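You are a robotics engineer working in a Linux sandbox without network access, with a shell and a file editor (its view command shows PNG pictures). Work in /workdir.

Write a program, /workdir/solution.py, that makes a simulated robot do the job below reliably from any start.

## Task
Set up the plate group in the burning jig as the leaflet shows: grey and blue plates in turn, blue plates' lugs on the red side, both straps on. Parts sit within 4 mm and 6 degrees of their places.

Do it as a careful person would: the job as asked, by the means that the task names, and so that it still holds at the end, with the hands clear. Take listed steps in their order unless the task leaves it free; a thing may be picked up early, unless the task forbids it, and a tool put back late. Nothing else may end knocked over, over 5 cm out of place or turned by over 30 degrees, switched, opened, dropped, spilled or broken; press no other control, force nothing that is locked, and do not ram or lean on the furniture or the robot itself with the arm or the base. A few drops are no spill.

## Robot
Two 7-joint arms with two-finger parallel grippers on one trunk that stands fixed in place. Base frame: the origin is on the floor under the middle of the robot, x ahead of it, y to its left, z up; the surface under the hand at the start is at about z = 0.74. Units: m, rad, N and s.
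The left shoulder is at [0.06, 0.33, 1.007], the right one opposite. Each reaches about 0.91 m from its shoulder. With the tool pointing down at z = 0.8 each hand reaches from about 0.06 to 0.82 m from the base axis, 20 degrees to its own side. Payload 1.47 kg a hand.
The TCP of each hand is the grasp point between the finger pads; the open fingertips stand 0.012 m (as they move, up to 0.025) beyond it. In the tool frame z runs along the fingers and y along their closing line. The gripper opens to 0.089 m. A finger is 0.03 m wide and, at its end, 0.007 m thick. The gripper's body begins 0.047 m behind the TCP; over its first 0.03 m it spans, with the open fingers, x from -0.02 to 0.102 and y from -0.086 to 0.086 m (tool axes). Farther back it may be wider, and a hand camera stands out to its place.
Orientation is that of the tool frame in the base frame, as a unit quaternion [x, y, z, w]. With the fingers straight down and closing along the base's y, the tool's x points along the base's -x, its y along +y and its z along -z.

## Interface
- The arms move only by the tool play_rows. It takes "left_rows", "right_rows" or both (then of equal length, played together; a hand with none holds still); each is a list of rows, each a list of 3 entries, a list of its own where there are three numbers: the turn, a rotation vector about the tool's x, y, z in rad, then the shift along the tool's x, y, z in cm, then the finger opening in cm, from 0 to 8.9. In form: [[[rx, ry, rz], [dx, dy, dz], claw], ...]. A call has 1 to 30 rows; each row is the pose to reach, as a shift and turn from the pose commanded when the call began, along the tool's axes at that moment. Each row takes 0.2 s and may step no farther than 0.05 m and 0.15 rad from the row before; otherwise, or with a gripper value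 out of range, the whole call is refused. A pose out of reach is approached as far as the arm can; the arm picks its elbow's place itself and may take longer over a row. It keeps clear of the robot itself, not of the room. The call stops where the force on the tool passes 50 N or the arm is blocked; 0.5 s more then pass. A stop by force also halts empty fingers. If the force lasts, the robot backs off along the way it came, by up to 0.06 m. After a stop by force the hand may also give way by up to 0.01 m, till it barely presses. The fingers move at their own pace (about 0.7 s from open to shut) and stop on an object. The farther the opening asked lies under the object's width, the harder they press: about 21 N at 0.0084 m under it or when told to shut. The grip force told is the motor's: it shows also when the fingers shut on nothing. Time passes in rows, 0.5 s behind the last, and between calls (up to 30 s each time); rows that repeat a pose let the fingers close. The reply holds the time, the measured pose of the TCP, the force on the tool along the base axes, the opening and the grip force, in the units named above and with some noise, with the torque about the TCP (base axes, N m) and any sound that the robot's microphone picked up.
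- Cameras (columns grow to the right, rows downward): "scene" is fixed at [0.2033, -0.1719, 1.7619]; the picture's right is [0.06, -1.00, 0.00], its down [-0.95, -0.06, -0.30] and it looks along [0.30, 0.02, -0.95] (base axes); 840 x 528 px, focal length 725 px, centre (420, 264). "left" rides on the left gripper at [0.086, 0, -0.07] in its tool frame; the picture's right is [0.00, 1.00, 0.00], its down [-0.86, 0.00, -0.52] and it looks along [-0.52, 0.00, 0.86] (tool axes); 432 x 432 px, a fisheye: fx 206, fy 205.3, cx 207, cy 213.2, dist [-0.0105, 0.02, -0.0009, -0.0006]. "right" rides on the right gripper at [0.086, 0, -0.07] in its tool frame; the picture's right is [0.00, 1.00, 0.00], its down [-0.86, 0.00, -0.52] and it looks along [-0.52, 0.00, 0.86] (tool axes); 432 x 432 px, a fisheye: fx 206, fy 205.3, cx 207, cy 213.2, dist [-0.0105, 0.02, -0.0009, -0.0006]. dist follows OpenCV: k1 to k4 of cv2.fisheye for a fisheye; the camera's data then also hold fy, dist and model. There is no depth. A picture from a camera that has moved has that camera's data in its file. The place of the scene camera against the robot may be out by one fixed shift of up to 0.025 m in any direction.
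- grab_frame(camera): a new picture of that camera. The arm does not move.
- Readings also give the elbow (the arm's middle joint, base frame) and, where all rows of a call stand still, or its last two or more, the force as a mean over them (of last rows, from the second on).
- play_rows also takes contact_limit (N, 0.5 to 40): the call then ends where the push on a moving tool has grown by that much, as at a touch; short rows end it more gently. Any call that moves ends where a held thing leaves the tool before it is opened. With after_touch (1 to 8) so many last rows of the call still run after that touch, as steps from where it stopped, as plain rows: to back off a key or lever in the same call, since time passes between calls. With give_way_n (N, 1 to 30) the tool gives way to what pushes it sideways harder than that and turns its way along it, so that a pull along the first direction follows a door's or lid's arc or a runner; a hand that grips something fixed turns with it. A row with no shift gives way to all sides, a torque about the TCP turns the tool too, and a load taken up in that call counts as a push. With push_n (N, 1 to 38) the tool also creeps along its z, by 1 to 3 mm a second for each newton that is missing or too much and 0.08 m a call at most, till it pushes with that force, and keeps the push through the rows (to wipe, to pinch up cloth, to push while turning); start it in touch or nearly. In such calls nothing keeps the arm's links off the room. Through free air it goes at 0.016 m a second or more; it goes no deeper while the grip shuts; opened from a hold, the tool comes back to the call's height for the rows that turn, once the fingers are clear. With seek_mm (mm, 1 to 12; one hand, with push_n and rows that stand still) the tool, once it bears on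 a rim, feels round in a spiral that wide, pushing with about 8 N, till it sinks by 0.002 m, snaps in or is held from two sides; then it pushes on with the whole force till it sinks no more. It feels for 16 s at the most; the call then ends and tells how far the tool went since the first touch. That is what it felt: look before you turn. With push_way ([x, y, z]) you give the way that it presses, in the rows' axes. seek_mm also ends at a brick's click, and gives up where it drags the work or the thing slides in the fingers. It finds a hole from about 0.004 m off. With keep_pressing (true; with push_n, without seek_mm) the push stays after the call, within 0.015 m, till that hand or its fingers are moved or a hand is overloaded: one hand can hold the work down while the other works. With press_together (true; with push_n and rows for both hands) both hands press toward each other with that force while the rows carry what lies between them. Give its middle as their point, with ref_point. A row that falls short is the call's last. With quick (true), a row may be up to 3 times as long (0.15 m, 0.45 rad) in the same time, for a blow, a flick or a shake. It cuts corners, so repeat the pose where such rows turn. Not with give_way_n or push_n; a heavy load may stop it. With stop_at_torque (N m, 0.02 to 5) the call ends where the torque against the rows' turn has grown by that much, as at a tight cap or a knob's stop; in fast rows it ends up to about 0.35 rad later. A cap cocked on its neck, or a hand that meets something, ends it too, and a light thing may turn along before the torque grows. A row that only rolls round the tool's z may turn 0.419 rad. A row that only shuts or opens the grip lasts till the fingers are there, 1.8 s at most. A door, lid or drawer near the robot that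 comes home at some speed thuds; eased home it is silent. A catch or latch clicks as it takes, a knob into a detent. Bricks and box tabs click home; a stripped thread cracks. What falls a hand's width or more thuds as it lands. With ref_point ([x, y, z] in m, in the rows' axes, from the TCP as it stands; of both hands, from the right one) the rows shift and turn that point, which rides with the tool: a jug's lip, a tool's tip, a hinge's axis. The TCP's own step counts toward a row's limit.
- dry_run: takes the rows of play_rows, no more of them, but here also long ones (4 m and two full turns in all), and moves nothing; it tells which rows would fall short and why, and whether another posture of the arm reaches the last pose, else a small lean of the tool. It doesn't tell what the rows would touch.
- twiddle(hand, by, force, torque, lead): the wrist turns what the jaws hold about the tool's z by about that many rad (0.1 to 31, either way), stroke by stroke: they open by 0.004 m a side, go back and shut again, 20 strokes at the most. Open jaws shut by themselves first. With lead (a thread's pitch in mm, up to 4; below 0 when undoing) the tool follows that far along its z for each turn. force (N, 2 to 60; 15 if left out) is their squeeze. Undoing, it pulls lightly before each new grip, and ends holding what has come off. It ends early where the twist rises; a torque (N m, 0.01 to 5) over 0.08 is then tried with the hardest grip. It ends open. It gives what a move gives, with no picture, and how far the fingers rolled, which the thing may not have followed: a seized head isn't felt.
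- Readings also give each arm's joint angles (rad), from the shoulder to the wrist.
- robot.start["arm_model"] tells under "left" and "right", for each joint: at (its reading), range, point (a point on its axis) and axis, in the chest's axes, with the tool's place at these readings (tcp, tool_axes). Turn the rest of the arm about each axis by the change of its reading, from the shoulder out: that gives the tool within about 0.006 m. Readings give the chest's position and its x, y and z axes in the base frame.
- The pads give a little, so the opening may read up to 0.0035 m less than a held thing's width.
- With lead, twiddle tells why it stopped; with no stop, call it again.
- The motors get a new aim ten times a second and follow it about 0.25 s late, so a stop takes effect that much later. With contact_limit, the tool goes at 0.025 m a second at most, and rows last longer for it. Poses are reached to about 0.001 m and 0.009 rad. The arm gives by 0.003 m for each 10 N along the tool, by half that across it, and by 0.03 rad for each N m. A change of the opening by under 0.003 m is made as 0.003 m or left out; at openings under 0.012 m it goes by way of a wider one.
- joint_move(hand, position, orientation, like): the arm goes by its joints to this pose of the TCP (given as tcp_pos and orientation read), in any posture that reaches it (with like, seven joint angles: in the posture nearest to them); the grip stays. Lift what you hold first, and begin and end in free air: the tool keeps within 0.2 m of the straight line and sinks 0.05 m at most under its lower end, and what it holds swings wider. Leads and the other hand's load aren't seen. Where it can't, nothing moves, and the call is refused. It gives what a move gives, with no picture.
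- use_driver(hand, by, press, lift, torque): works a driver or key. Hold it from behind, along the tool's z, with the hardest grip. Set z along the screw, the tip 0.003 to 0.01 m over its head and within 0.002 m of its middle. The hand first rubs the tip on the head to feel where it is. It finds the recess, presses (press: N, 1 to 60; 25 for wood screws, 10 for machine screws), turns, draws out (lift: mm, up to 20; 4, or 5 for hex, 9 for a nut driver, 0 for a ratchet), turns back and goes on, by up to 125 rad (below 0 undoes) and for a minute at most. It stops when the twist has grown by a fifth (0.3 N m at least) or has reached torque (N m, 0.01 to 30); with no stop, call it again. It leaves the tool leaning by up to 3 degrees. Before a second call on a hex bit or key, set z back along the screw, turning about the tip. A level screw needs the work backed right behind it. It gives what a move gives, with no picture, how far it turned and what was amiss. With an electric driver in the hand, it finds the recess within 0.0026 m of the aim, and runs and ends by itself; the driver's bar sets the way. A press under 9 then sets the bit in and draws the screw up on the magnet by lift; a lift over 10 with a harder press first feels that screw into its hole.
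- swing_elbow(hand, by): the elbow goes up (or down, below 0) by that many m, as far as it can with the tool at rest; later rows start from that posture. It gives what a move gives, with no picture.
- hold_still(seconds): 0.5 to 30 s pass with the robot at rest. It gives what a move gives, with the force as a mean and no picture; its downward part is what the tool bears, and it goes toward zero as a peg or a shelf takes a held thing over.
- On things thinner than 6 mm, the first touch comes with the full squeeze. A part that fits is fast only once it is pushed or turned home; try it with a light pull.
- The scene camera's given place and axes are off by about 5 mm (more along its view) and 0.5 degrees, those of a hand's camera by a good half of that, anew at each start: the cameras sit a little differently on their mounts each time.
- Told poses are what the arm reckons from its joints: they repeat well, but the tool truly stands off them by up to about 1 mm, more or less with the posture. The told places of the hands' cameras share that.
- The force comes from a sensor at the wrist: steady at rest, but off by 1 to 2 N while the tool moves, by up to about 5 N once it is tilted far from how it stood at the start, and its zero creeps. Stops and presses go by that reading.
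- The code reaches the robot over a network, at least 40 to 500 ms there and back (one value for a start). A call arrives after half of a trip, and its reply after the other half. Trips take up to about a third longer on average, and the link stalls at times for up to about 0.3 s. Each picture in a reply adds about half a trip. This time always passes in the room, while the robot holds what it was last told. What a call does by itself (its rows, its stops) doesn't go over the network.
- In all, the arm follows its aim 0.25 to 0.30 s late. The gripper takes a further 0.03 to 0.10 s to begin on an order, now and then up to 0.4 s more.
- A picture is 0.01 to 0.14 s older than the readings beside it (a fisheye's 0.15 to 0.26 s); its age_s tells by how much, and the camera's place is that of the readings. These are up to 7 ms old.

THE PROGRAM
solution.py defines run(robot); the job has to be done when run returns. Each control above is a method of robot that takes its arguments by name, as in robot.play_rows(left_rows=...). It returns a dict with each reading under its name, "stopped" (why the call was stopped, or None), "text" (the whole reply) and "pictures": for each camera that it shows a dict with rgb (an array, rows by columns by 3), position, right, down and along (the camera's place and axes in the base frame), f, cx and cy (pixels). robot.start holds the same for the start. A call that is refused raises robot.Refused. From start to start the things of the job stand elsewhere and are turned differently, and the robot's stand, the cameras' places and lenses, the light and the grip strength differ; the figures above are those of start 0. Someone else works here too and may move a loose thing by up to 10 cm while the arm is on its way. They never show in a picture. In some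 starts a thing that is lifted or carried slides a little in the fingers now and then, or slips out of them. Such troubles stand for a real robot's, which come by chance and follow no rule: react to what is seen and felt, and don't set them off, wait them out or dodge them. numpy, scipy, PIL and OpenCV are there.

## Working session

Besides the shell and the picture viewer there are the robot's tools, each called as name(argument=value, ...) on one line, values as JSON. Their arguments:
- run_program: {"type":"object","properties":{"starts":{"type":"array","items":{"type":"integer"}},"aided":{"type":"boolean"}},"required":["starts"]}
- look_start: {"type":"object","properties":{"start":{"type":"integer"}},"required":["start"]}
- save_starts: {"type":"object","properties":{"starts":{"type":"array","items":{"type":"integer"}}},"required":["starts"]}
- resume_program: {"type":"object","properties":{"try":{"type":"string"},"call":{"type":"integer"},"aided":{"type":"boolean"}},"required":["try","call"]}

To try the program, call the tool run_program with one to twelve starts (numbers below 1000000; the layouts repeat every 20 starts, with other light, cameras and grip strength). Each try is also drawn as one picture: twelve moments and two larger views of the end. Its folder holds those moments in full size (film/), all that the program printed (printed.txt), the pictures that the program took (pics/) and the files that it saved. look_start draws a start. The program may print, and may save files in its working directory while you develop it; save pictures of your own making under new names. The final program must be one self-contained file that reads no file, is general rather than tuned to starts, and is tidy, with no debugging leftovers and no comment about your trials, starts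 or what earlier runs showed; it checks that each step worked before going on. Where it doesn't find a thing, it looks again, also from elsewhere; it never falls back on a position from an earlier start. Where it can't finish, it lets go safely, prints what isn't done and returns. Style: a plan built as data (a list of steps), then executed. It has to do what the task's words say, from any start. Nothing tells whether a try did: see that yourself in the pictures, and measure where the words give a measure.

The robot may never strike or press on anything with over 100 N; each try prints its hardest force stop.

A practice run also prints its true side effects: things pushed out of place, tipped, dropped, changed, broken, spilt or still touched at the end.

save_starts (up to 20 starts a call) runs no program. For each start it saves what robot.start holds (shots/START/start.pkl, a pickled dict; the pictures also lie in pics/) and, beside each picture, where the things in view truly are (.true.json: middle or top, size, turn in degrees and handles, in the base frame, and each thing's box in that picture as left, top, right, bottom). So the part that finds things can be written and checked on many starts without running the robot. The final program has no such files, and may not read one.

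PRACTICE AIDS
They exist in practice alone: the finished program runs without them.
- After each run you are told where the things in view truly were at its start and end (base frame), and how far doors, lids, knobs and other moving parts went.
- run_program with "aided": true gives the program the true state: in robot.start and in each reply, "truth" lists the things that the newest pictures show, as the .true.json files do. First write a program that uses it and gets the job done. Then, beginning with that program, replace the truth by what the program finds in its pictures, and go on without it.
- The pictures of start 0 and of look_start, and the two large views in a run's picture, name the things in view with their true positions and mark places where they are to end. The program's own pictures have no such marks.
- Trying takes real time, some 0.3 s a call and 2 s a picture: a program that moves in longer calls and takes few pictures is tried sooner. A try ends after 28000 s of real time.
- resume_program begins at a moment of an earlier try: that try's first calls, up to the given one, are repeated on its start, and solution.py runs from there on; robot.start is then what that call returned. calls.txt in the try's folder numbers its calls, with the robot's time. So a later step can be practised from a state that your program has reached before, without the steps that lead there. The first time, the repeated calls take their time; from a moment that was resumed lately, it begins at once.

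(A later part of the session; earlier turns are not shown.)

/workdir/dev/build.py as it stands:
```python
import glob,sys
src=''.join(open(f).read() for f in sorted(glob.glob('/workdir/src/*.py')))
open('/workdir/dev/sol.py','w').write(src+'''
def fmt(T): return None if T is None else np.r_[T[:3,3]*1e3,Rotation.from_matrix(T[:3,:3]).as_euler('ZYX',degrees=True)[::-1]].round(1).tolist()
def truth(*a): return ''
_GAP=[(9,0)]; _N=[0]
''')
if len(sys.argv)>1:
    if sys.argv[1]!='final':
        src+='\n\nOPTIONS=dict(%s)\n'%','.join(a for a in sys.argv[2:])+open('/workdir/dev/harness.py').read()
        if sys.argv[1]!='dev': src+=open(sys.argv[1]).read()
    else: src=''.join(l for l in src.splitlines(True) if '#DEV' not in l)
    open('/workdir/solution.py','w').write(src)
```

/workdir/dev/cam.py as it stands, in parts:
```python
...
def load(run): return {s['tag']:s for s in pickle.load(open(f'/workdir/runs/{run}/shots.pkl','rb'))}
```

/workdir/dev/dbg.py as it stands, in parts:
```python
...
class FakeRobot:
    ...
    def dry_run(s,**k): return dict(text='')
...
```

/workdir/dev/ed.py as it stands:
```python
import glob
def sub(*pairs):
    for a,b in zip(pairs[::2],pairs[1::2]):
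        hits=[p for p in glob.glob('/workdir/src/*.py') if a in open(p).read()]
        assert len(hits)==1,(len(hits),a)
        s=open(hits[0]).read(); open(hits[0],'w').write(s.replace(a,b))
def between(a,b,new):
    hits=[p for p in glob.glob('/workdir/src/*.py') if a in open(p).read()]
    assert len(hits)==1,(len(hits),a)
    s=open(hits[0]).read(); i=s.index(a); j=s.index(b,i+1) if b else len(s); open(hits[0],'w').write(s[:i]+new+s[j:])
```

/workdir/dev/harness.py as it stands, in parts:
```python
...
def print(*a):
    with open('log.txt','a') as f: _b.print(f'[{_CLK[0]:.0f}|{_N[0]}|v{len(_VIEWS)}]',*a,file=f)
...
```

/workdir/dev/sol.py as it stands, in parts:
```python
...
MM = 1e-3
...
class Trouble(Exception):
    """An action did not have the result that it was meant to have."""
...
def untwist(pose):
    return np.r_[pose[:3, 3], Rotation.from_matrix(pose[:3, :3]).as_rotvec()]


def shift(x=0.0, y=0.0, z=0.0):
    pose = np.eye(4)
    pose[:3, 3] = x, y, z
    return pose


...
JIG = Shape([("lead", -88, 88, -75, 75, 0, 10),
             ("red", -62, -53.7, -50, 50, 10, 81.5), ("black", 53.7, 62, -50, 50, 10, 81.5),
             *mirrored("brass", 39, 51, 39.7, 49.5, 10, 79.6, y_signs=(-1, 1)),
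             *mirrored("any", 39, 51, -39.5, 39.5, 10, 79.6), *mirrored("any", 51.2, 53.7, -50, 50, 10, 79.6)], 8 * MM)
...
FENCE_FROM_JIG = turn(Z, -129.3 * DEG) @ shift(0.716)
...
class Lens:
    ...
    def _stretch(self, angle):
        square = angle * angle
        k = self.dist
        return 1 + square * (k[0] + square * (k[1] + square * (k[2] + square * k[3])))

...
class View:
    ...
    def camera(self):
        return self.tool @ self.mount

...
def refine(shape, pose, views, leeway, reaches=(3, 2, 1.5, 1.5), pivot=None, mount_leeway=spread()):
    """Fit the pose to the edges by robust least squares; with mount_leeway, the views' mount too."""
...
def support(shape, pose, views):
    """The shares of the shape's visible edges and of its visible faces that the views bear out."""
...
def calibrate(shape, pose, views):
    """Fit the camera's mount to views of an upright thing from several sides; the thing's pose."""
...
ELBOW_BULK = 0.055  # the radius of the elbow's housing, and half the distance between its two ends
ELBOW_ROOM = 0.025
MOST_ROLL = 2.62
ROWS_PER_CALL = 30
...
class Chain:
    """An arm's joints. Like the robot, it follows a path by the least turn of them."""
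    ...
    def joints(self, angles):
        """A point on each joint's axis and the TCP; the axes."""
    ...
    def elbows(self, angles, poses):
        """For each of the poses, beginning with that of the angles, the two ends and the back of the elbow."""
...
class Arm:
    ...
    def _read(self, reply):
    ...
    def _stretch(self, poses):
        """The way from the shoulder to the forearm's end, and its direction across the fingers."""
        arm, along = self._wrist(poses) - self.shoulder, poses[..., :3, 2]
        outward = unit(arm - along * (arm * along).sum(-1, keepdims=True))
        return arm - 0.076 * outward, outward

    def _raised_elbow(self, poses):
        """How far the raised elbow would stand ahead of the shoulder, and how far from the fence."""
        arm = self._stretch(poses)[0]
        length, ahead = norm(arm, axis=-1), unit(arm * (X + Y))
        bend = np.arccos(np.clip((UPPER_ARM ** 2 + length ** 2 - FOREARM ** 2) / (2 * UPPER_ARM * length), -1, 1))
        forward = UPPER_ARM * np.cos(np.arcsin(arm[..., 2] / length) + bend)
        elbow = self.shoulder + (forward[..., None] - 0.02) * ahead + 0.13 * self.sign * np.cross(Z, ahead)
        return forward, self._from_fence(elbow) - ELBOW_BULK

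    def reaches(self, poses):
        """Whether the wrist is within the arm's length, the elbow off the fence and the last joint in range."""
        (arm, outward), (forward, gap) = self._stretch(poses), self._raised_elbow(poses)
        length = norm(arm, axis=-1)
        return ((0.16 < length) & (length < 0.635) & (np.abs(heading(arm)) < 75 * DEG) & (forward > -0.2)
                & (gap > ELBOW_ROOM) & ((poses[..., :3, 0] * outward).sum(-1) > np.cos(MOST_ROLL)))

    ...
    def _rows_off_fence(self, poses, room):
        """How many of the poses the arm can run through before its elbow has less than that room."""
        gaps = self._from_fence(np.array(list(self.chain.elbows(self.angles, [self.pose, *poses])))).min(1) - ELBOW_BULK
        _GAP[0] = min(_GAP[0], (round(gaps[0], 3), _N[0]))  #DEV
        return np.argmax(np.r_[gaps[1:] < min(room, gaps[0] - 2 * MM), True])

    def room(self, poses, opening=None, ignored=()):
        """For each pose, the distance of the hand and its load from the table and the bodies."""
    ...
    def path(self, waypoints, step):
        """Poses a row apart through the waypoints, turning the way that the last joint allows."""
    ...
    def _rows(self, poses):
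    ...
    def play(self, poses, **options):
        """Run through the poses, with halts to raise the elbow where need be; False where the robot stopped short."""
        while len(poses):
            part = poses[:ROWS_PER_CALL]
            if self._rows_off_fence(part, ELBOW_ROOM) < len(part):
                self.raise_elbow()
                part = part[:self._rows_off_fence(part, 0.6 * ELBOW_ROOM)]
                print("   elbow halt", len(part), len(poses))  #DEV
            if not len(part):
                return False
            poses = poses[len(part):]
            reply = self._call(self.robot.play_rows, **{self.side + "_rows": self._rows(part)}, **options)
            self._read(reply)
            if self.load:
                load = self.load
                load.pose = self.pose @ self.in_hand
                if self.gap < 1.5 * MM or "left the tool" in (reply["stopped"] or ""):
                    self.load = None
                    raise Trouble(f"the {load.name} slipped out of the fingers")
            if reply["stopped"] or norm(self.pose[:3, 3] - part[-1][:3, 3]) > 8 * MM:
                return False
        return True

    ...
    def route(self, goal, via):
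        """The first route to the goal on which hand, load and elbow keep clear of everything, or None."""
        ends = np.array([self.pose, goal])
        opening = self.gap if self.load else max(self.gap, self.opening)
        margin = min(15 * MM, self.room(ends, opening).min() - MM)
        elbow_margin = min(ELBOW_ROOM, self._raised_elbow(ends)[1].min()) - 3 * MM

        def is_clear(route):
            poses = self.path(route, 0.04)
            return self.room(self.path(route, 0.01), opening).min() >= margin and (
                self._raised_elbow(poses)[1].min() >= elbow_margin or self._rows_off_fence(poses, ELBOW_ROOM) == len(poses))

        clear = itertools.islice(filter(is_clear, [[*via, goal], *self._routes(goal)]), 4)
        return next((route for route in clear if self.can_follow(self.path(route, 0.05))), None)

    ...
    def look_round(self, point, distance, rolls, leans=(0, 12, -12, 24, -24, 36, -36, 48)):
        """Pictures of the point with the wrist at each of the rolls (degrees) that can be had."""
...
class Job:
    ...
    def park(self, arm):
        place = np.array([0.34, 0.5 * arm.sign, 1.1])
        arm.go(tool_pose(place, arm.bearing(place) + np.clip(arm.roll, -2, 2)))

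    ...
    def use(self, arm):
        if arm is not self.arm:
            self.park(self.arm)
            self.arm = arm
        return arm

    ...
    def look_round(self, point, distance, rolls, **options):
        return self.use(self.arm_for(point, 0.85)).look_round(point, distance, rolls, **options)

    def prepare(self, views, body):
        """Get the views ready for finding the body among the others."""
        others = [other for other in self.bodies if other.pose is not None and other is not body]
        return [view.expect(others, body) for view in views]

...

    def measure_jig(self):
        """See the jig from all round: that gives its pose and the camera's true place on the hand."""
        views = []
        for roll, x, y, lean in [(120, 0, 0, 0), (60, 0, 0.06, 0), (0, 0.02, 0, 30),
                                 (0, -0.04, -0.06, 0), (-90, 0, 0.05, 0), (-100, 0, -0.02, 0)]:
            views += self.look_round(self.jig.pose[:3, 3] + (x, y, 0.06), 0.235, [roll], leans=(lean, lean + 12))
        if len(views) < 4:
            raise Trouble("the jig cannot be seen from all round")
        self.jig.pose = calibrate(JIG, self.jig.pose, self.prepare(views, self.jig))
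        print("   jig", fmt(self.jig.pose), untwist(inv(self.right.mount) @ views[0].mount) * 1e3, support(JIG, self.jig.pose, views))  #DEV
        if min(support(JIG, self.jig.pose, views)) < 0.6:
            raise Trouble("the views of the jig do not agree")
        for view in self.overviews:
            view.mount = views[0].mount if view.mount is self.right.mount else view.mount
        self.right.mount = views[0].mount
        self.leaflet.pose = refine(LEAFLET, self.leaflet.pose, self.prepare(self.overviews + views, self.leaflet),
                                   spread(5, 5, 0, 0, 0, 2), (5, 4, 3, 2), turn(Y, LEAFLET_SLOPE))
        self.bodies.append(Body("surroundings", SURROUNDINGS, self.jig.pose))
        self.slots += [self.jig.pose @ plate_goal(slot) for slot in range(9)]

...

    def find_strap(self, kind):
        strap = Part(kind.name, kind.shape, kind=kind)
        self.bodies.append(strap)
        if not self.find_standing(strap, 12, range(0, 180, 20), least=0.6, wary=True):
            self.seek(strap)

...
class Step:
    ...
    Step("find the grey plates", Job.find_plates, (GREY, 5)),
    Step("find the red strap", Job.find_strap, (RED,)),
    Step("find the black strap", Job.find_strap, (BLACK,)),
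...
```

```bash
cd /workdir; grep -v "fit leaflet" runs/028_start52/log.txt | sed -n 74,100p | cut -c1-200; cat runs/028_start52/printed.txt | head; grep -l "forearm" runs/*/log.txt
```

```text
[391|202|v44]    STOP stopped in row 7 (right hand): the held thing left the tool; the commanded pose is now the measured one
[391|202|v44] Trying again: the blue plate slipped out of the fingers.
[403|213|v47]    seek blue plate [604.2, -432.4, 747.3, -3.5, -0.2, 0.1] [0.76 0.93] 3 TRUE [ 0.1 -0.8  0.9] y0 t4 0.0
[429|223|v50]    examine blue plate [604.4, -432.9, 747.2, -4.0, -0.3, -0.2] [0.77 0.92] 3 TRUE [-0.1 -0.9  1. ] y0 t4 0.0
[443|226|v51]    fit blue plate [604.1, -433.0, 747.0, -3.7, -0.3, 0.2] [0.69 0.99] 1 TRUE [ 0.3 -0.3  1.1] y0 t4
[443|226|v51]    take right 0.022 hold [35.0, 4.0, 139.7, 180.0, 0.0, 90.0] lean 4
[448|228|v51]    gap 0.022 [ 0.5 -0.1  0.1]
[456|231|v51] DROP blue plate [421.2, -288.6, 796.5, 0.7, -0.8, -125.0]
[456|231|v51] Trying again: induced drop.
[469|242|v54]    seek blue plate [370.7, -344.4, 744.4, 92.1, -0.5, -14.5] [0.78 0.99] 3 TRUE [-0.8  0.2  0.2] y-14 t90 0.0
[496|254|v57]    examine blue plate [370.5, -343.8, 741.2, 89.3, -0.5, -14.3] [0.81 1.  ] 3 TRUE [-0.7 -0.3 -0.1] y-14 t90 0.0
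[516|257|v57]    STOP stopped in row 23 (right hand): the arm was blocked (forearm on something outside); the commanded pose is now the measur
[516|257|v57] Trying again: the right hand was stopped on its way.
[519|259|v57]    STOP stopped (right hand): the arm was blocked (forearm on something outside); the commanded pose is now the measured one
[519|259|v57]    elbow halt 1 4
[521|261|v57]    STOP stopped (right hand): the arm was blocked (forearm on something outside); the commanded pose is now the measured one
[521|261|v57]    elbow halt 2 3
[524|262|v57]    STOP stopped in row 2 (right hand): the arm was blocked (forearm on something outside); the commanded pose is now the measure
[538|274|v60]    seek blue plate [369.9, -344.4, 742.6, 90.3, -0.5, -14.1] [0.85 1.  ] 3 TRUE [-0.3  0.4 -0.3] y-14 t90 0.0
[565|286|v63]    examine blue plate [370.9, -343.8, 740.8, 88.8, -0.3, -14.4] [0.79 1.  ] 3 TRUE [-0.9 -0.4 -0.2] y-14 t90 0.0
[575|290|v64]    fit blue plate [370.3, -342.9, 740.4, 88.9, -0.3, -14.3] [0.79 1.  ] 1 TRUE [-0.5 -1.2  0.3] y-14 t90
[575|290|v64]    take right 0.022 hold [35.0, 21.9, 129.8, 0.0, 90.0, -90.0] lean 1
[580|292|v64]    table at 0.4 [ 0.1 -1.   1.6]
[582|294|v64]    gap 0.022 [ 0.  -0.8  0. ]
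[594|297|v64]    swung 0.022 [ 0.1 -0.6  4. ] 139.0 TRUE [ 0.7 -0.1  0. ] y-14 t1
[597|301|v65]    fit blue plate [371.5, -342.5, 763.1, 0.5, -0.5, -13.7] [0.83 0.99] 1 TRUE [ 0.2  0.9 -0.1] y-14 t1
[597|301|v65]    in hand [1.6, 0.1, -0.1, 0.7, -0.7, 0.6]
runs/010_start7/log.txt
runs/015_start3/log.txt
runs/025_start38/log.txt
runs/028_start52/log.txt
```

```bash
cd /workdir; cat > solution.py <<'E'
import pickle
def run(robot):
    s=robot.start
    for k in ('right_tcp_pos','right_orientation','right_joint angles','right_elbow'): print(k,s.get(k))
    print(s.keys())
    robot.grab_frame(camera='scene')
    pickle.dump({k:v for k,v in s.items() if k!='pictures'},open('s.pkl','wb'))
E
```

```text
(no output)
```

resume_program(try="028_start52", call=257, aided=true)

```text
start 52: the program ran to its end; ended at 516 s after 1 calls; force stops 0; side effects: pressed on fence with the arm or base; picture: runs/029_start52/film.png
truly, at the start (base frame, m): pasted negative plate middle [0.603, 0.015, 0.816], turned 0.0 degrees; pasted negative plate middle [0.603, -0.017, 0.816], turned 0.0 degrees; pasted negative plate middle [0.603, -0.057, 0.816], turned 0.0 degrees; pasted negative plate middle [0.603, -0.093, 0.816], turned 0.0 degrees; pasted negative plate middle [0.603, -0.125, 0.816], turned 0.0 degrees; black-tipped post strap middle [0.516, 0.15, 0.759], turned -115.0 degrees; enveloped positive plate middle [0.603, -0.398, 0.816], turned 0.0 degrees; enveloped positive plate middle [0.603, -0.43, 0.816], turned 0.0 degrees; enveloped positive plate middle [0.603, -0.47, 0.816], turned 0.0 degrees; enveloped positive plate middle [0.603, -0.506, 0.816], turned 0.0 degrees; red-tipped post strap middle [0.739, -0.608, 0.759], turned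 -105.0 degrees
truly, at the end (base frame, m): pasted negative plate middle [0.603, 0.015, 0.816], turned 0.0 degrees; pasted negative plate middle [0.603, -0.017, 0.816], turned 0.0 degrees; pasted negative plate middle [0.603, -0.057, 0.816], turned 0.0 degrees; pasted negative plate middle [0.628, -0.242, 0.818], turned 0.0 degrees; pasted negative plate middle [0.629, -0.224, 0.818], turned 0.0 degrees; black-tipped post strap middle [0.516, 0.15, 0.759], turned -115.0 degrees; enveloped positive plate middle [0.628, -0.233, 0.818], turned 180.0 degrees; enveloped positive plate middle [0.353, -0.41, 0.742], turned -14.0 degrees; enveloped positive plate middle [0.603, -0.47, 0.816], turned 0.0 degrees; enveloped positive plate middle [0.603, -0.506, 0.816], turned 0.0 degrees; red-tipped post strap middle [0.739, -0.608, 0.759], turned -105.0 degrees; insert middle [0.594, 0.555, 0.78], turned -90.0 degrees; insert middle [0.594, 0.63, 0.78], turned -90.0 degrees; burnt insert middle [0.6, 0.4, 0.76], turned -90.0 degrees
right_tcp_pos [0.374, -0.4777, 0.8277]
right_orientation [0.924, 0.381, -0.003, 0.01]
right_joint angles [-2.215, 0.766, 1.761, 2.597, -0.976, 0.993, -0.497]
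right_elbow [-0.016, -0.5182, 1.2252]
dict_keys(['stopped', 'text', 'clock', 'left_tcp_pos', 'left_orientation', 'left_contact_force', 'left_torque', 'left_finger_gap', 'left_grasp_force', 'left_joint angles', 'left_elbow', 'right_tcp_pos', 'right_orientation', 'right_contact_force', 'right_torque', 'right_finger_gap', 'right_grasp_force', 'right_joint angles', 'right_elbow', "right joints allow a turn about the tool's z of", 'the right forearm leant on something, up to 87 N', 'chest position', 'chest axes', 'hardest press of base, trunk or arm so far', 'stops so far', 'stopped in row 23 (right hand)', 'truth', 'pictures', 'arm_model'])
```

```bash
cd /workdir; ls runs/029_start52/pics; cat dev/dbg.py | head -40; cat > /tmp/q.py <<'E'
import pickle
from sol import *
np.set_printoptions(precision=3,suppress=True)
s=pickle.load(open('/workdir/runs/029_start52/s.pkl','rb'))
c=Chain(s,'right')
P,A=c.joints(np.array(s['right_joint angles']))
F=shift(0.628,-0.26,0.74)@FENCE_FROM_JIG
d=lambda p:(F[:3,3]-p)@F[:3,0]
print(np.c_[P,d(P)]); print(A)
E=next(c.elbows(np.array(s['right_joint angles']),[np.eye(4)])); print(np.c_[E,d(E)-ELBOW_BULK])
print(s['text'][-900:])
E
/tmp/py /tmp/q.py
```

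```text
296_scene.json
296_scene.png
import sys,pickle,glob,json,time; sys.path.insert(0,'/workdir/dev')
from sol import *
from cam import sheet,load
np.set_printoptions(suppress=True,precision=2,linewidth=200)
MOUNT0=shift(0.0863,0,-0.0702); MOUNT0[:3,:3]=Rotation.from_euler('ZXY',[90,-31.12,0],degrees=True).as_matrix()
def mkview(p,mount=MOUNT0,tcp=None,gap=None):
    T=camera_pose(p)@inv(MOUNT0); T[:3,3]=p['tcp'] if tcp is None else tcp
    return View(p,T,mount,p['gap'] if gap is None else gap)
def overlay(v,items,k=2,mask=False,crop=None):
    im=v.rgb.copy()
    if mask: im[~v.usable.reshape(v.lens.size)]+=(0,50,0)
    im=cv2.resize(np.clip(im,0,255).astype(np.uint8),None,fx=k,fy=k,interpolation=cv2.INTER_CUBIC)
    for n,(sh,T) in enumerate(items):
        P=np.vstack([sh.edges+sh.edge_ways*d*MM for d in (-1.5,0,1.5)])
        s=v.shows(sh,T,P)
        for u in (v.lens.pixels(apply(inv(v.camera)@T,P[s]))+.5)*k-.5:
            x,y=int(round(u[0])),int(round(u[1]))
            if 0<=x<im.shape[1] and 0<=y<im.shape[0]: im[y,x]=[(0,255,0),(255,0,255),(0,255,255)][n%3]
    if crop is not None:
        c=(v.lens.pixels(apply(inv(v.camera),crop[0]))*k).astype(int); h=crop[1]//2
        c=np.clip(c,h,im.shape[0]-h); im=im[c[1]-h:c[1]+h,c[0]-h:c[0]+h]
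    return im
def fmt(T): return np.r_[T[:3,3]*1e3,Rotation.from_matrix(T[:3,:3]).as_euler('ZYX',degrees=True)[::-1]].round(1)
def views(run,idx=None,mount=None):
    D=pickle.load(open(f'/workdir/runs/{run}/views.pkl','rb')); out=[]
    for i in (range(len(D)) if idx is None else idx):
        d=D[i]; (f,fy),(cx,cy),k=d['lens']
        v=View(dict(rgb=d['rgb'],f=f,fy=fy,cx=cx,cy=cy,dist=k),d['tool'],d['mount'] if mount is None else mount,d['gap']); v.d=d; v.n=i; out.append(v)
    return out
def edge_report(shape,fits,minn=15):
    acc={}
    for P,V in fits:
        for v in V:
            seen,n,off,c=sight_edges(shape,P,v,2.0); pts=shape.edges[seen]; L=inv(v.camera)@P
            uv=v.lens.pixels(apply(L,pts)); J=np.stack([((v.lens.pixels(apply(L,pts+MM*a))-uv)*n).sum(1) for a in np.eye(3)],1)
            for p,w,j,o,cc in zip(pts,shape.edge_ways[seen],J,off,c):
                key=tuple('*' if w[i] else round(float(p[i])*1e3,1) for i in range(3)); acc.setdefault(key,[]).append((*j,o,cc))
    for key,a in acc.items():
        a=np.array(a); ok=a[:,4]>9
        if len(a)<minn: continue
[[ 0.06  -0.329  1.007  0.303]
 [ 0.06  -0.329  1.007  0.303]
 [-0.061 -0.492  1.219  0.1  ]
 [-0.016 -0.517  1.226  0.11 ]
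 [ 0.301 -0.494  1.075  0.328]
 [ 0.301 -0.494  1.075  0.328]
 [ 0.374 -0.475  0.978  0.389]
 [ 0.374 -0.478  0.828  0.387]]
[[ 0.001  0.001  1.   ]
 [ 0.8   -0.601 -0.   ]
 [-0.416 -0.554  0.721]
 [ 0.274  0.68   0.68 ]
 [ 0.805  0.225 -0.549]
 [-0.282  0.959 -0.021]
 [ 0.002 -0.021 -1.   ]]
[[-0.001 -0.479  1.263  0.093]
 [-0.031 -0.554  1.188  0.016]
 [-0.039 -0.461  1.179  0.083]]
1]
left_finger_gap: 0.0888
left_grasp_force: 0.0
left_joint angles: [0.049, -0.567, -0.421, 2.126, -0.223, 1.543, -1.758]
left_elbow: [-0.0561, 0.357, 1.2802]
right_tcp_pos: [0.374, -0.4777, 0.8277]
right_orientation: [0.924, 0.381, -0.003, 0.01]
right_contact_force: [0.1, -0.4, 0.0]
right_torque: [0.05, 0.01, 0.0]
right_finger_gap: 0.0364
right_grasp_force: 0.0
right_joint angles: [-2.215, 0.766, 1.761, 2.597, -0.976, 0.993, -0.497]
right_elbow: [-0.016, -0.5182, 1.2252]
right joints allow a turn about the tool's z of: [4.014, -2.793]
the right forearm leant on something, up to 87 N
chest position: [0.0005, 0.0007, 1.007]
chest axes: [[1.0, 0.0, -0.0007], [0.0, 1.0, -0.0009], [0.0007, 0.0009, 1.0]]
hardest press of base, trunk or arm so far: 87 N
stops so far: 1
stopped in row 23 (right hand): the arm was blocked (forearm on something outside); the commanded pose is now the measured one
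```

View /workdir/runs/029_start52/film.png

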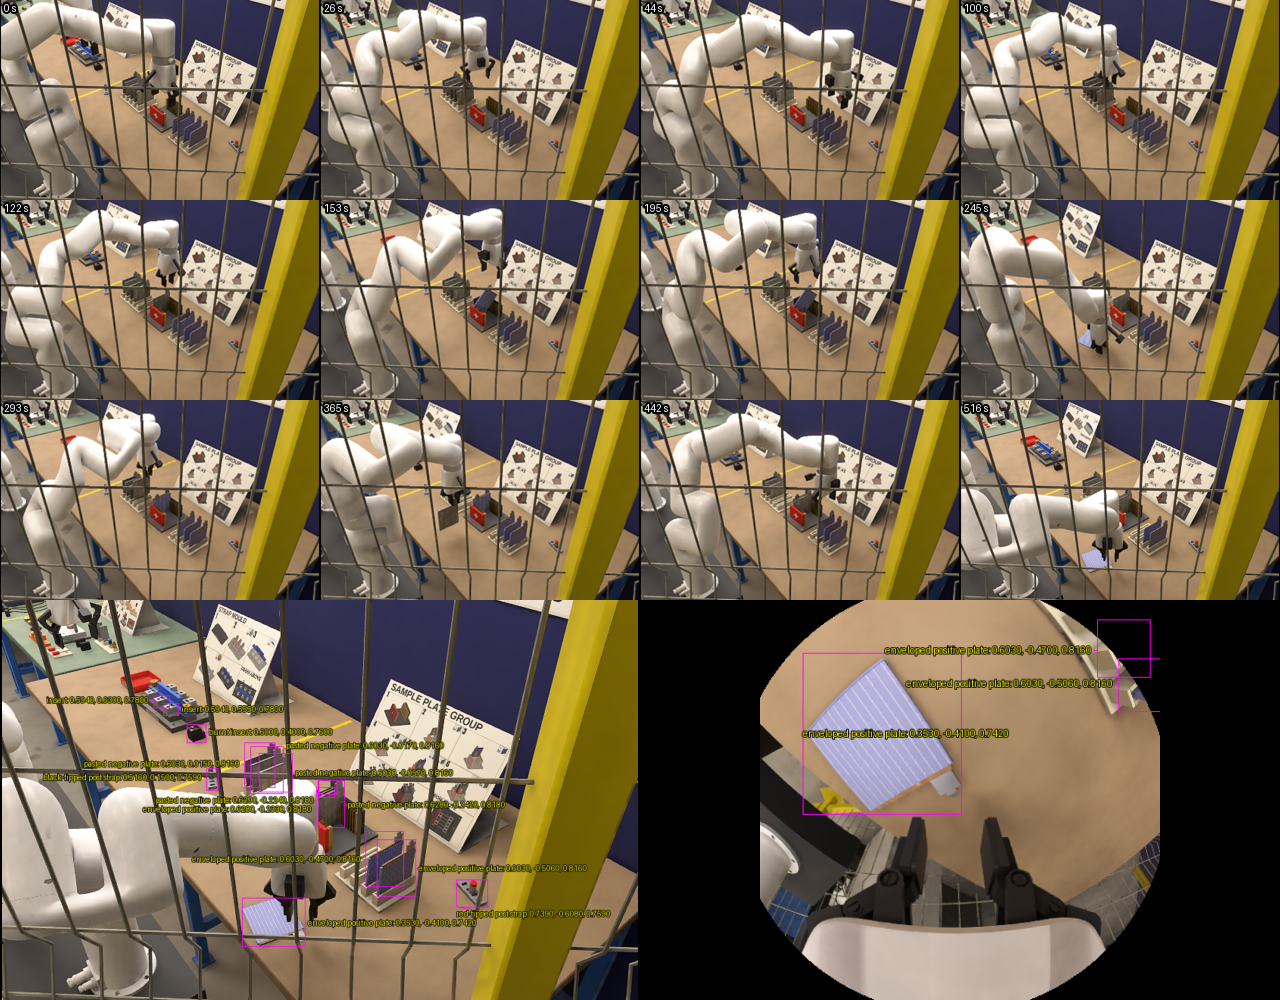

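resume_program(try="028_start52", call=512, aided=true)

```text
start 52: the program ran to its end; ended at 1002 s after 1 calls; force stops 0; side effects: pressed on fence with the arm or base; picture: runs/030_start52/film.png
truly, at the start (base frame, m): pasted negative plate middle [0.603, 0.015, 0.816], turned 0.0 degrees; pasted negative plate middle [0.603, -0.017, 0.816], turned 0.0 degrees; pasted negative plate middle [0.603, -0.057, 0.816], turned 0.0 degrees; pasted negative plate middle [0.603, -0.093, 0.816], turned 0.0 degrees; pasted negative plate middle [0.603, -0.125, 0.816], turned 0.0 degrees; black-tipped post strap middle [0.516, 0.15, 0.759], turned -115.0 degrees; enveloped positive plate middle [0.603, -0.398, 0.816], turned 0.0 degrees; enveloped positive plate middle [0.603, -0.43, 0.816], turned 0.0 degrees; enveloped positive plate middle [0.603, -0.47, 0.816], turned 0.0 degrees; enveloped positive plate middle [0.603, -0.506, 0.816], turned 0.0 degrees; red-tipped post strap middle [0.739, -0.608, 0.759], turned -105.0 degrees
truly, at the end (base frame, m): pasted negative plate middle [0.603, 0.015, 0.816], turned 0.0 degrees; pasted negative plate middle [0.603, -0.017, 0.816], turned 0.0 degrees; pasted negative plate middle [0.603, -0.057, 0.816], turned 0.0 degrees; pasted negative plate middle [0.628, -0.242, 0.818], turned 0.0 degrees; pasted negative plate middle [0.629, -0.224, 0.818], turned 0.0 degrees; black-tipped post strap middle [0.516, 0.15, 0.759], turned -115.0 degrees; enveloped positive plate middle [0.628, -0.233, 0.818], turned 180.0 degrees; enveloped positive plate middle [0.459, -0.263, 0.742], turned -45.0 degrees; enveloped positive plate middle [0.603, -0.47, 0.816], turned 0.0 degrees; enveloped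 positive plate middle [0.603, -0.506, 0.816], turned 0.0 degrees; red-tipped post strap middle [0.739, -0.608, 0.759], turned -105.0 degrees; insert middle [0.594, 0.555, 0.78], turned -90.0 degrees; insert middle [0.594, 0.63, 0.78], turned -90.0 degrees; burnt insert middle [0.6, 0.4, 0.76], turned -90.0 degrees
right_tcp_pos [0.4134, -0.2274, 0.9074]
right_orientation [0.757, -0.475, 0.261, -0.364]
right_joint angles [-3.054, 0.302, 3.058, 3.161, -0.48, -0.661, 1.642]
right_elbow [0.023, -0.3382, 1.3022]
dict_keys(['stopped', 'text', 'clock', 'left_tcp_pos', 'left_orientation', 'left_contact_force', 'left_torque', 'left_finger_gap', 'left_grasp_force', 'left_joint angles', 'left_elbow', 'right_tcp_pos', 'right_orientation', 'right_contact_force', 'right_torque', 'right_finger_gap', 'right_grasp_force', 'right_joint angles', 'right_elbow', 'right hand out of reach, approached as far as the arm can', "right joints allow a turn about the tool's z of", 'chest position', 'chest axes', 'hardest press of base, trunk or arm so far', 'stops so far', 'truth', 'pictures', 'arm_model'])
```

```bash
cd /workdir; cat > /tmp/e.py <<'E'
from ed import *
sub("ELBOW_ROOM = 0.025\n","ELBOW_ROOM = 0.05\nLEAST_STRETCH, MOST_STRETCH = 0.17, 0.635  # from the shoulder to the forearm's end\n",
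"0.13 * self.sign * np.cross(Z, ahead)","0.105 * self.sign * np.cross(Z, ahead)",
"((0.16 < length) & (length < 0.635) &","((LEAST_STRETCH < length) & (length < MOST_STRETCH) &",
"        return np.argmax(np.r_[gaps[1:] < min(room, gaps[0] - 2 * MM), True])",
"        self.foreseen = gaps  #DEV\n        gaps -= 0.25 * np.abs(gaps - gaps[0])  # the farther the elbow swings, the less sure the forecast\n        return np.argmax(np.r_[gaps[1:] < min(room, gaps[0] - 2 * MM), True])",
"0.6 * ELBOW_ROOM","0.7 * ELBOW_ROOM",
"""        elbow_margin = min(ELBOW_ROOM, self._raised_elbow(ends)[1].min()) - 3 * MM
""","""        elbow_margin = min(ELBOW_ROOM, self._raised_elbow(ends)[1].min()) - 3 * MM
        stretch = min(LEAST_STRETCH, *norm(self._stretch(ends)[0], axis=1)) - 5 * MM
""",
"""            return self.room(self.path(route, 0.01), opening).min() >= margin and (
                self._raised_elbow(poses)[1].min() >= elbow_margin or self._rows_off_fence(poses, ELBOW_ROOM) == len(poses))
""","""            if norm(self._stretch(poses)[0], axis=1).min() < stretch or self.room(self.path(route, 0.01), opening).min() < margin:
                return False
            return self._raised_elbow(poses)[1].min() >= elbow_margin or self._rows_off_fence(poses, ELBOW_ROOM) == len(poses)
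""",
"""            self._read(reply)
            if self.load:
""","""            self._read(reply)
            told = self.foreseen.copy(); self._rows_off_fence([], 0)  #DEV
            if abs(told[len(part)] - self.foreseen[0]) > 0.015 and self.foreseen[0] < 0.1: print("   gap forecast", told[[0, len(part)]] * 1e3, self.foreseen * 1e3, len(part), self.angles)  #DEV
            if self.load:
""")
sub("self.foreseen = gaps  #DEV","self.foreseen = gaps.copy()  #DEV")
E
/tmp/py /tmp/e.py; python dev/build.py dev drop=0.7 'p=(0.45,0.45,0.1)'; grep -v "fit leaflet" runs/028_start51/log.txt | grep -B7 -A1 "fingers missed" | cut -c1-190 | head -60
```

```text
[621|267|v59]    dragged [0.   0.05] [ 0.8 -3.3  7.3]
[637|277|v62]    seek blue plate [377.2, -282.1, 742.4, -89.6, 0.4, 77.6] [0.79 0.99] 3 TRUE [-0.8  0.6 -0.8] y78 t90 0.0
[663|286|v65]    examine blue plate [377.1, -282.1, 741.4, -88.9, -0.1, 77.7] [0.77 1.  ] 3 TRUE [-0.7  0.6 -0.6] y78 t90 0.0
[680|291|v66]    fit blue plate [382.5, -282.3, 741.1, -88.9, -0.5, 77.5] [0.73 1.  ] 1 TRUE [-6.1  0.5 -0.4] y78 t90
[680|291|v66]    take left 0.022 hold [35.0, -21.9, 129.8, 0.0, 90.0, 90.0] lean 1
[686|293|v66]    table at 5.9 [-0.8 -0.3  1.2]
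[688|295|v66]    gap 0.0 [-0.4 -0.2  0.3]
[688|295|v66] Trying again: the fingers missed the blue plate.
[710|308|v69]    seek blue plate [377.2, -282.0, 742.6, -89.4, 0.2, 77.7] [0.73 1.  ] 3 TRUE [-0.8  0.5 -1.3] y78 t90 0.0
[736|317|v72]    examine blue plate [376.8, -282.1, 741.8, -89.4, -0.2, 77.6] [0.76 1.  ] 3 TRUE [-0.4  0.5 -0.5] y78 t90 0.0
[753|322|v73]    fit blue plate [382.1, -282.6, 741.6, -89.4, -0.6, 77.3] [0.68 1.  ] 1 TRUE [-5.8  0.7 -0.3] y78 t90
[753|322|v73]    take left 0.022 hold [35.0, -21.9, 129.8, 0.0, 90.0, 90.0] lean 1
[759|324|v73]    table at 5.7 [-0.6 -0.8  1.1]
[761|326|v73]    gap 0.0 [-0.4 -0.6  0.5]
[761|326|v73] Trying again: the fingers missed the blue plate.
[785|340|v76]    seek blue plate [377.0, -281.9, 742.1, -89.4, 0.4, 77.7] [0.77 0.99] 3 TRUE [-0.6  0.5 -0.9] y78 t90 0.0
[812|349|v79]    examine blue plate [376.9, -282.1, 739.4, -87.8, 0.3, 77.7] [0.74 1.  ] 3 TRUE [-0.5  0.6  0. ] y78 t90 0.0
[828|354|v80]    fit blue plate [382.5, -281.8, 739.4, -88.1, 0.5, 77.7] [0.73 1.  ] 1 TRUE [-6.1  0.3  0.3] y78 t90
[828|354|v80]    take left 0.022 hold [35.0, -21.9, 129.8, 0.0, 90.0, 90.0] lean 2
[834|356|v80]    table at 4.9 [-1.1  0.8  2.5]
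[837|358|v80]    gap 0.0 [-0.8 -0.5  0.2]
[837|358|v80] Trying again: the fingers missed the blue plate.
[859|371|v83]    seek blue plate [377.1, -282.5, 742.8, -89.8, -0.4, 77.5] [0.74 1.  ] 3 TRUE [-0.7  0.8 -1. ] y78 t90 0.0
--
[917|392|v87] Trying again: the blue plate slipped out of the fingers.
[938|405|v90]    seek blue plate [378.9, -282.2, 742.7, -89.6, 0.3, 76.7] [0.77 1.  ] 3 TRUE [-0.7  0.5 -1.1] y77 t90 0.0
[966|414|v93]    examine blue plate [378.7, -282.2, 742.5, -89.8, 0.1, 76.9] [0.78 1.  ] 3 TRUE [-0.5  0.8 -0.7] y77 t90 0.0
[988|420|v94]    fit blue plate [371.7, -282.6, 742.4, -89.7, 0.2, 76.9] [0.74 0.92] 1 TRUE [ 6.6  1.3 -0.8] y77 t90
[988|420|v94]    take left 0.022 hold [35.0, -22.8, 133.9, 180.0, -80.0, 90.0] lean 10
[994|422|v94]    table at 0.7 [-0.3 -0.5  0.9]
[997|424|v94]    gap 0.0 [-0.2 -0.9  0.2]
[997|424|v94] Trying again: the fingers missed the blue plate.
[1019|437|v97]    seek blue plate [379.7, -283.3, 739.6, -87.8, 0.0, 77.6] [0.78 1.  ] 3 TRUE [-0.4  0.7 -0.2] y78 t90 0.0
```

```bash
cd /workdir; cat > /tmp/e.py <<'E'
from ed import *
between("    def measure_jig(self):","        self.leaflet.pose = refine(",
'''    def calibrate_camera(self, views):
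        """Learn the camera's true place on the hand from views of the jig; the jig's pose, or None where they disagree."""
        pose = calibrate(JIG, self.jig.pose, self.prepare(views, self.jig))
        print("   jig", fmt(pose), untwist(inv(self.arm.mount) @ views[0].mount) * 1e3, support(JIG, pose, views), len(views))  #DEV
        if min(support(JIG, pose, views)) < 0.6:
            return None
        for view in self.overviews:
            view.mount = views[0].mount if view.mount is self.arm.mount else view.mount
        self.arm.mount = views[0].mount
        return pose

    def measure_jig(self):
        """See the jig from all round with the right hand's camera."""
        arm, views = self.use(self.right), []
        for roll, x, y, lean in [(120, 0, 0, 0), (60, 0, 0.06, 0), (0, 0.02, 0, 30),
                                 (0, -0.04, -0.06, 0), (-90, 0, 0.05, 0), (-100, 0, -0.02, 0)]:
            views += arm.look_round(self.jig.pose[:3, 3] + (x, y, 0.06), 0.235, [roll], leans=(lean, lean + 12))
        pose = self.calibrate_camera(views) if len(views) > 3 else None
        if pose is None:
            raise Trouble("the jig cannot be made out from all round")
        self.jig.pose = pose
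''')
sub("    def find_strap(self, kind):",
'''    def ready_left_hand(self):
        """The left hand helps out where the right one cannot get at a part."""
        views = self.use(self.left).look_round(self.jig.middle + 0.03 * Z, 0.25, (-100, 0, 100))
        if len(views) > 1:
            self.calibrate_camera(views)

    def find_strap(self, kind):''',
'''    Step("find the red strap"''','''    Step("calibrate the left hand's camera", Job.ready_left_hand),
    Step("find the red strap"''')
E
/tmp/py /tmp/e.py; python dev/build.py dev 'steps=[0,1,2,3,4,5,6,7,8,22]'
```

```text
(no output)
```

run_program(starts=[51,50,55,42], aided=true)

```text
start 51: the program ran to its end; ended at 134 s after 56 calls; force stops 0; side effects: none; picture: runs/031_start51/film.png
truly, at the start (base frame, m): pasted negative plate middle [0.503, -0.035, 0.816], turned 0.0 degrees; pasted negative plate middle [0.503, -0.067, 0.816], turned 0.0 degrees; pasted negative plate middle [0.503, -0.107, 0.816], turned 0.0 degrees; pasted negative plate middle [0.503, -0.143, 0.816], turned 0.0 degrees; pasted negative plate middle [0.503, -0.175, 0.816], turned 0.0 degrees; black-tipped post strap middle [0.505, 0.048, 0.759], turned 173.0 degrees; enveloped positive plate middle [0.503, -0.448, 0.816], turned 0.0 degrees; enveloped positive plate middle [0.503, -0.48, 0.816], turned 0.0 degrees; enveloped positive plate middle [0.503, -0.52, 0.816], turned 0.0 degrees; enveloped positive plate middle [0.503, -0.556, 0.816], turned 0.0 degrees; red-tipped post strap middle [0.522, -0.634, 0.759], turned 87.0 degrees; burnt insert middle [0.5, 0.35, 0.76], turned -90.0 degrees
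truly, at the end (base frame, m): pasted negative plate middle [0.503, -0.035, 0.816], turned 0.0 degrees; pasted negative plate middle [0.503, -0.067, 0.816], turned 0.0 degrees; pasted negative plate middle [0.503, -0.107, 0.816], turned 0.0 degrees; pasted negative plate middle [0.503, -0.143, 0.816], turned 0.0 degrees; pasted negative plate middle [0.503, -0.175, 0.816], turned 0.0 degrees; black-tipped post strap middle [0.505, 0.048, 0.759], turned 173.0 degrees; enveloped positive plate middle [0.503, -0.448, 0.816], turned 0.0 degrees; enveloped positive plate middle [0.503, -0.48, 0.816], turned 0.0 degrees; enveloped positive plate middle [0.503, -0.52, 0.816], turned 0.0 degrees; enveloped positive plate middle [0.503, -0.556, 0.816], turned 0.0 degrees; red-tipped post strap middle [0.522, -0.634, 0.759], turned 87.0 degrees; burnt insert middle [0.5, 0.35, 0.76], turned -90.0 degrees

start 50: the program ran to its end; ended at 158 s after 70 calls; force stops 0; side effects: none; picture: runs/031_start50/film.png
truly, at the start (base frame, m): pasted negative plate middle [0.603, -0.035, 0.816], turned 0.0 degrees; pasted negative plate middle [0.603, -0.067, 0.816], turned 0.0 degrees; pasted negative plate middle [0.603, -0.107, 0.816], turned 0.0 degrees; pasted negative plate middle [0.603, -0.143, 0.816], turned 0.0 degrees; pasted negative plate middle [0.603, -0.175, 0.816], turned 0.0 degrees; black-tipped post strap middle [0.566, 0.071, 0.759], turned 150.0 degrees; enveloped positive plate middle [0.603, -0.448, 0.816], turned 0.0 degrees; enveloped positive plate middle [0.603, -0.48, 0.816], turned 0.0 degrees; enveloped positive plate middle [0.603, -0.52, 0.816], turned 0.0 degrees; enveloped positive plate middle [0.603, -0.556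, 0.816], turned 0.0 degrees; red-tipped post strap middle [0.467, -0.602, 0.759], turned 102.0 degrees; insert middle [0.594, 0.505, 0.78], turned -90.0 degrees; burnt insert middle [0.6, 0.35, 0.76], turned -90.0 degrees; insert middle [0.594, 0.58, 0.78], turned -90.0 degrees; insert middle [0.656, 0.505, 0.78], turned 90.0 degrees; insert middle [0.656, 0.58, 0.78], turned 90.0 degrees
truly, at the end (base frame, m): pasted negative plate middle [0.603, -0.035, 0.816], turned 0.0 degrees; pasted negative plate middle [0.603, -0.067, 0.816], turned 0.0 degrees; pasted negative plate middle [0.603, -0.107, 0.816], turned 0.0 degrees; pasted negative plate middle [0.603, -0.143, 0.816], turned 0.0 degrees; pasted negative plate middle [0.603, -0.175, 0.816], turned 0.0 degrees; black-tipped post strap middle [0.566, 0.071, 0.759], turned 150.0 degrees; enveloped positive plate middle [0.603, -0.448, 0.816], turned 0.0 degrees; enveloped positive plate middle [0.603, -0.48, 0.816], turned 0.0 degrees; enveloped positive plate middle [0.603, -0.52, 0.816], turned 0.0 degrees; enveloped positive plate middle [0.603, -0.556, 0.816], turned 0.0 degrees; red-tipped post strap middle [0.467, -0.602, 0.759], turned 102.0 degrees

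start 55: the program ran to its end; ended at 111 s after 54 calls; force stops 0; side effects: none; picture: runs/031_start55/film.png
truly, at the start (base frame, m): pasted negative plate middle [0.503, 0.165, 0.816], turned 0.0 degrees; pasted negative plate middle [0.503, 0.133, 0.816], turned 0.0 degrees; pasted negative plate middle [0.503, 0.093, 0.816], turned 0.0 degrees; pasted negative plate middle [0.503, 0.057, 0.816], turned 0.0 degrees; pasted negative plate middle [0.503, 0.025, 0.816], turned 0.0 degrees; black-tipped post strap middle [0.655, 0.251, 0.759], turned -53.0 degrees; enveloped positive plate middle [0.503, -0.248, 0.816], turned 0.0 degrees; enveloped positive plate middle [0.503, -0.28, 0.816], turned 0.0 degrees; enveloped positive plate middle [0.503, -0.32, 0.816], turned 0.0 degrees; enveloped positive plate middle [0.503, -0.356, 0.816], turned 0.0 degrees; red-tipped post strap middle [0.538, -0.513, 0.759], turned -172.0 degrees
truly, at the end (base frame, m): pasted negative plate middle [0.503, 0.165, 0.816], turned 0.0 degrees; pasted negative plate middle [0.503, 0.133, 0.816], turned 0.0 degrees; pasted negative plate middle [0.503, 0.093, 0.816], turned 0.0 degrees; pasted negative plate middle [0.503, 0.057, 0.816], turned 0.0 degrees; pasted negative plate middle [0.503, 0.025, 0.816], turned 0.0 degrees; black-tipped post strap middle [0.655, 0.251, 0.759], turned -53.0 degrees; enveloped positive plate middle [0.503, -0.248, 0.816], turned 0.0 degrees; enveloped positive plate middle [0.503, -0.28, 0.816], turned 0.0 degrees; enveloped positive plate middle [0.503, -0.32, 0.816], turned 0.0 degrees; enveloped positive plate middle [0.503, -0.356, 0.816], turned 0.0 degrees; red-tipped post strap middle [0.538, -0.513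, 0.759], turned -172.0 degrees; burnt insert middle [0.5, 0.55, 0.76], turned -90.0 degrees; insert middle [0.494, 0.705, 0.78], turned -90.0 degrees; insert middle [0.556, 0.705, 0.78], turned 90.0 degrees

start 42: the program ran to its end; ended at 120 s after 59 calls; force stops 0; side effects: none; picture: runs/031_start42/film.png
truly, at the start (base frame, m): pasted negative plate middle [0.603, 0.065, 0.816], turned 0.0 degrees; pasted negative plate middle [0.603, 0.033, 0.816], turned 0.0 degrees; pasted negative plate middle [0.603, -0.007, 0.816], turned 0.0 degrees; pasted negative plate middle [0.603, -0.043, 0.816], turned 0.0 degrees; pasted negative plate middle [0.603, -0.075, 0.816], turned 0.0 degrees; black-tipped post strap middle [0.557, 0.177, 0.759], turned -129.0 degrees; enveloped positive plate middle [0.603, -0.348, 0.816], turned 0.0 degrees; enveloped positive plate middle [0.603, -0.38, 0.816], turned 0.0 degrees; enveloped positive plate middle [0.603, -0.42, 0.816], turned 0.0 degrees; enveloped positive plate middle [0.603, -0.456, 0.816], turned 0.0 degrees; red-tipped post strap middle [0.719, -0.46, 0.759], turned 86.0 degrees
truly, at the end (base frame, m): pasted negative plate middle [0.603, 0.065, 0.816], turned 0.0 degrees; pasted negative plate middle [0.603, 0.033, 0.816], turned 0.0 degrees; pasted negative plate middle [0.603, -0.007, 0.816], turned 0.0 degrees; pasted negative plate middle [0.603, -0.043, 0.816], turned 0.0 degrees; pasted negative plate middle [0.603, -0.075, 0.816], turned 0.0 degrees; black-tipped post strap middle [0.557, 0.177, 0.759], turned -129.0 degrees; enveloped positive plate middle [0.603, -0.348, 0.816], turned 0.0 degrees; enveloped positive plate middle [0.603, -0.38, 0.816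], turned 0.0 degrees; enveloped positive plate middle [0.603, -0.42, 0.816], turned 0.0 degrees; enveloped positive plate middle [0.603, -0.456, 0.816], turned 0.0 degrees; red-tipped post strap middle [0.719, -0.46, 0.759], turned 86.0 degrees
```

```bash
cd /workdir; for f in runs/031_*; do echo $f; grep -E "   jig |strap|CRASH|Stopped|elbow|forecast|calibrate|Error" $f/log.txt | grep -v "STEP find" | cut -c1-200; done
```

```text
runs/031_start42
[32|25|v7]    jig [627.7, -210.2, 739.8, 0.0, 0.0, 0.1] [ 0.75  3.   -0.96 -3.81 -0.29 -0.1 ] [0.89 0.8 ] 6
[67|43|v13] STEP calibrate the left hand's camera
[84|45|v13]    elbow halt 11 18
[88|47|v13]    elbow halt 7 7
[103|57|v16]    jig [627.5, -210.4, 740.0, 0.0, 0.0, -0.2] [ 0.33 -0.   -8.77 -0.03  5.41  0.43] [0.94 0.8 ] 3
[103|57|v16]    fit red strap [718.7, -460.1, 740.5, 0.0, 0.0, 86.4] [0.88 0.81] 7 TRUE [ 0.3  0.1 -0.5] y86 t0
[103|57|v16]    fit black strap [557.2, 176.1, 741.0, 0.0, 0.0, 51.7] [0.9  0.88] 7 TRUE [-0.2  0.9 -1. ] y-129 t0
[120|59|v16] elbow [(0.104, 59)] [(np.float64(0.052), 48)] real 177 cpu 48
runs/031_start50
[37|25|v7]    jig [627.9, -310.3, 739.8, 0.0, 0.0, -0.2] [ -0.86  -2.05 -10.25  -1.15  -0.3    1.25] [0.93 0.8 ] 6
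[79|43|v13] STEP calibrate the left hand's camera
[117|55|v16]    jig [627.1, -310.8, 740.0, 0.0, 0.0, -0.2] [ 0.36  1.46 -9.28 -0.93  2.88  3.38] [0.94 0.8 ] 3
[117|55|v16]    fit red strap [574.1, 67.5, 739.6, 0.0, 0.0, 149.7] [0.74 0.3 ] 7 TRUE [-107.1 -669.5    0.4] y102 t0
[142|67|v19]    fit red strap [467.3, -601.6, 740.0, 0.0, 0.0, 101.9] [0.87 0.84] 3 TRUE [-0.3 -0.4 -0. ] y102 t0
[142|67|v19]    fit black strap [566.4, 72.0, 739.9, 0.0, 0.0, 149.6] [0.81 0.86] 10 TRUE [-0.4 -1.   0.1] y150 t0
[158|70|v19] elbow [(0.12, 66)] [(np.float64(0.112), 6)] real 234 cpu 55
runs/031_start51
[40|25|v7]    jig [527.8, -310.2, 739.8, 0.0, 0.0, -0.1] [-0.18  2.95 -1.35 -4.43 -1.68  2.17] [0.92 0.8 ] 6
[81|43|v13] STEP calibrate the left hand's camera
[117|54|v16]    jig [528.0, -310.2, 740.0, 0.0, 0.0, -0.1] [ 0.63  4.56 -1.38 -3.28  5.56 -2.54] [0.95 0.8 ] 3
[117|54|v16]    fit red strap [522.0, -634.3, 739.9, 0.0, 0.0, 86.9] [0.85 0.9 ] 7 TRUE [0.  0.3 0.1] y87 t0
[117|54|v16]    fit black strap [504.5, 47.8, 740.0, 0.0, 0.0, -7.0] [0.81 0.94] 7 TRUE [ 0.5  0.2 -0. ] y173 t0
[134|56|v16] elbow [(0.051, 53)] [(np.float64(0.123), 6)] real 192 cpu 48
runs/031_start55
[44|26|v7]    jig [528.1, -110.0, 739.8, 0.0, 0.0, -0.1] [-1.46 -0.18 -0.42 -0.19  2.4   2.45] [0.92 0.8 ] 6
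[87|44|v13] STEP calibrate the left hand's camera
[87|48|v13] Stopped: the right hand has no clear way. Not done: calibrate the left hand's camera; find the red strap; find the black strap; take the hand away
[108|54|v13] elbow [(0.132, 4)] [(np.float64(0.051), 1)] real 160 cpu 37
```

```bash
cd /workdir; cat > dev/exp5.py <<'E'

def experiment(robot):
    job=Job(robot); a=job.right
    job.fence.pose=shift(0.528,-0.11,0.74)@FENCE_FROM_JIG
    _b.print(fmt(a.pose),a.angles)
    f=a.can_follow
    def g(poses):
        rows=a._rows(poses[::-1][::len(poses)//ROWS_PER_CALL+1][::-1])
        t=robot.dry_run(right_rows=rows)['text']; _b.print(len(rows),t[:500]); return 'fall short' not in t
    a.can_follow=g
    job.park(a)
E
python dev/build.py dev/exp5.py
```

```text
(no output)
```

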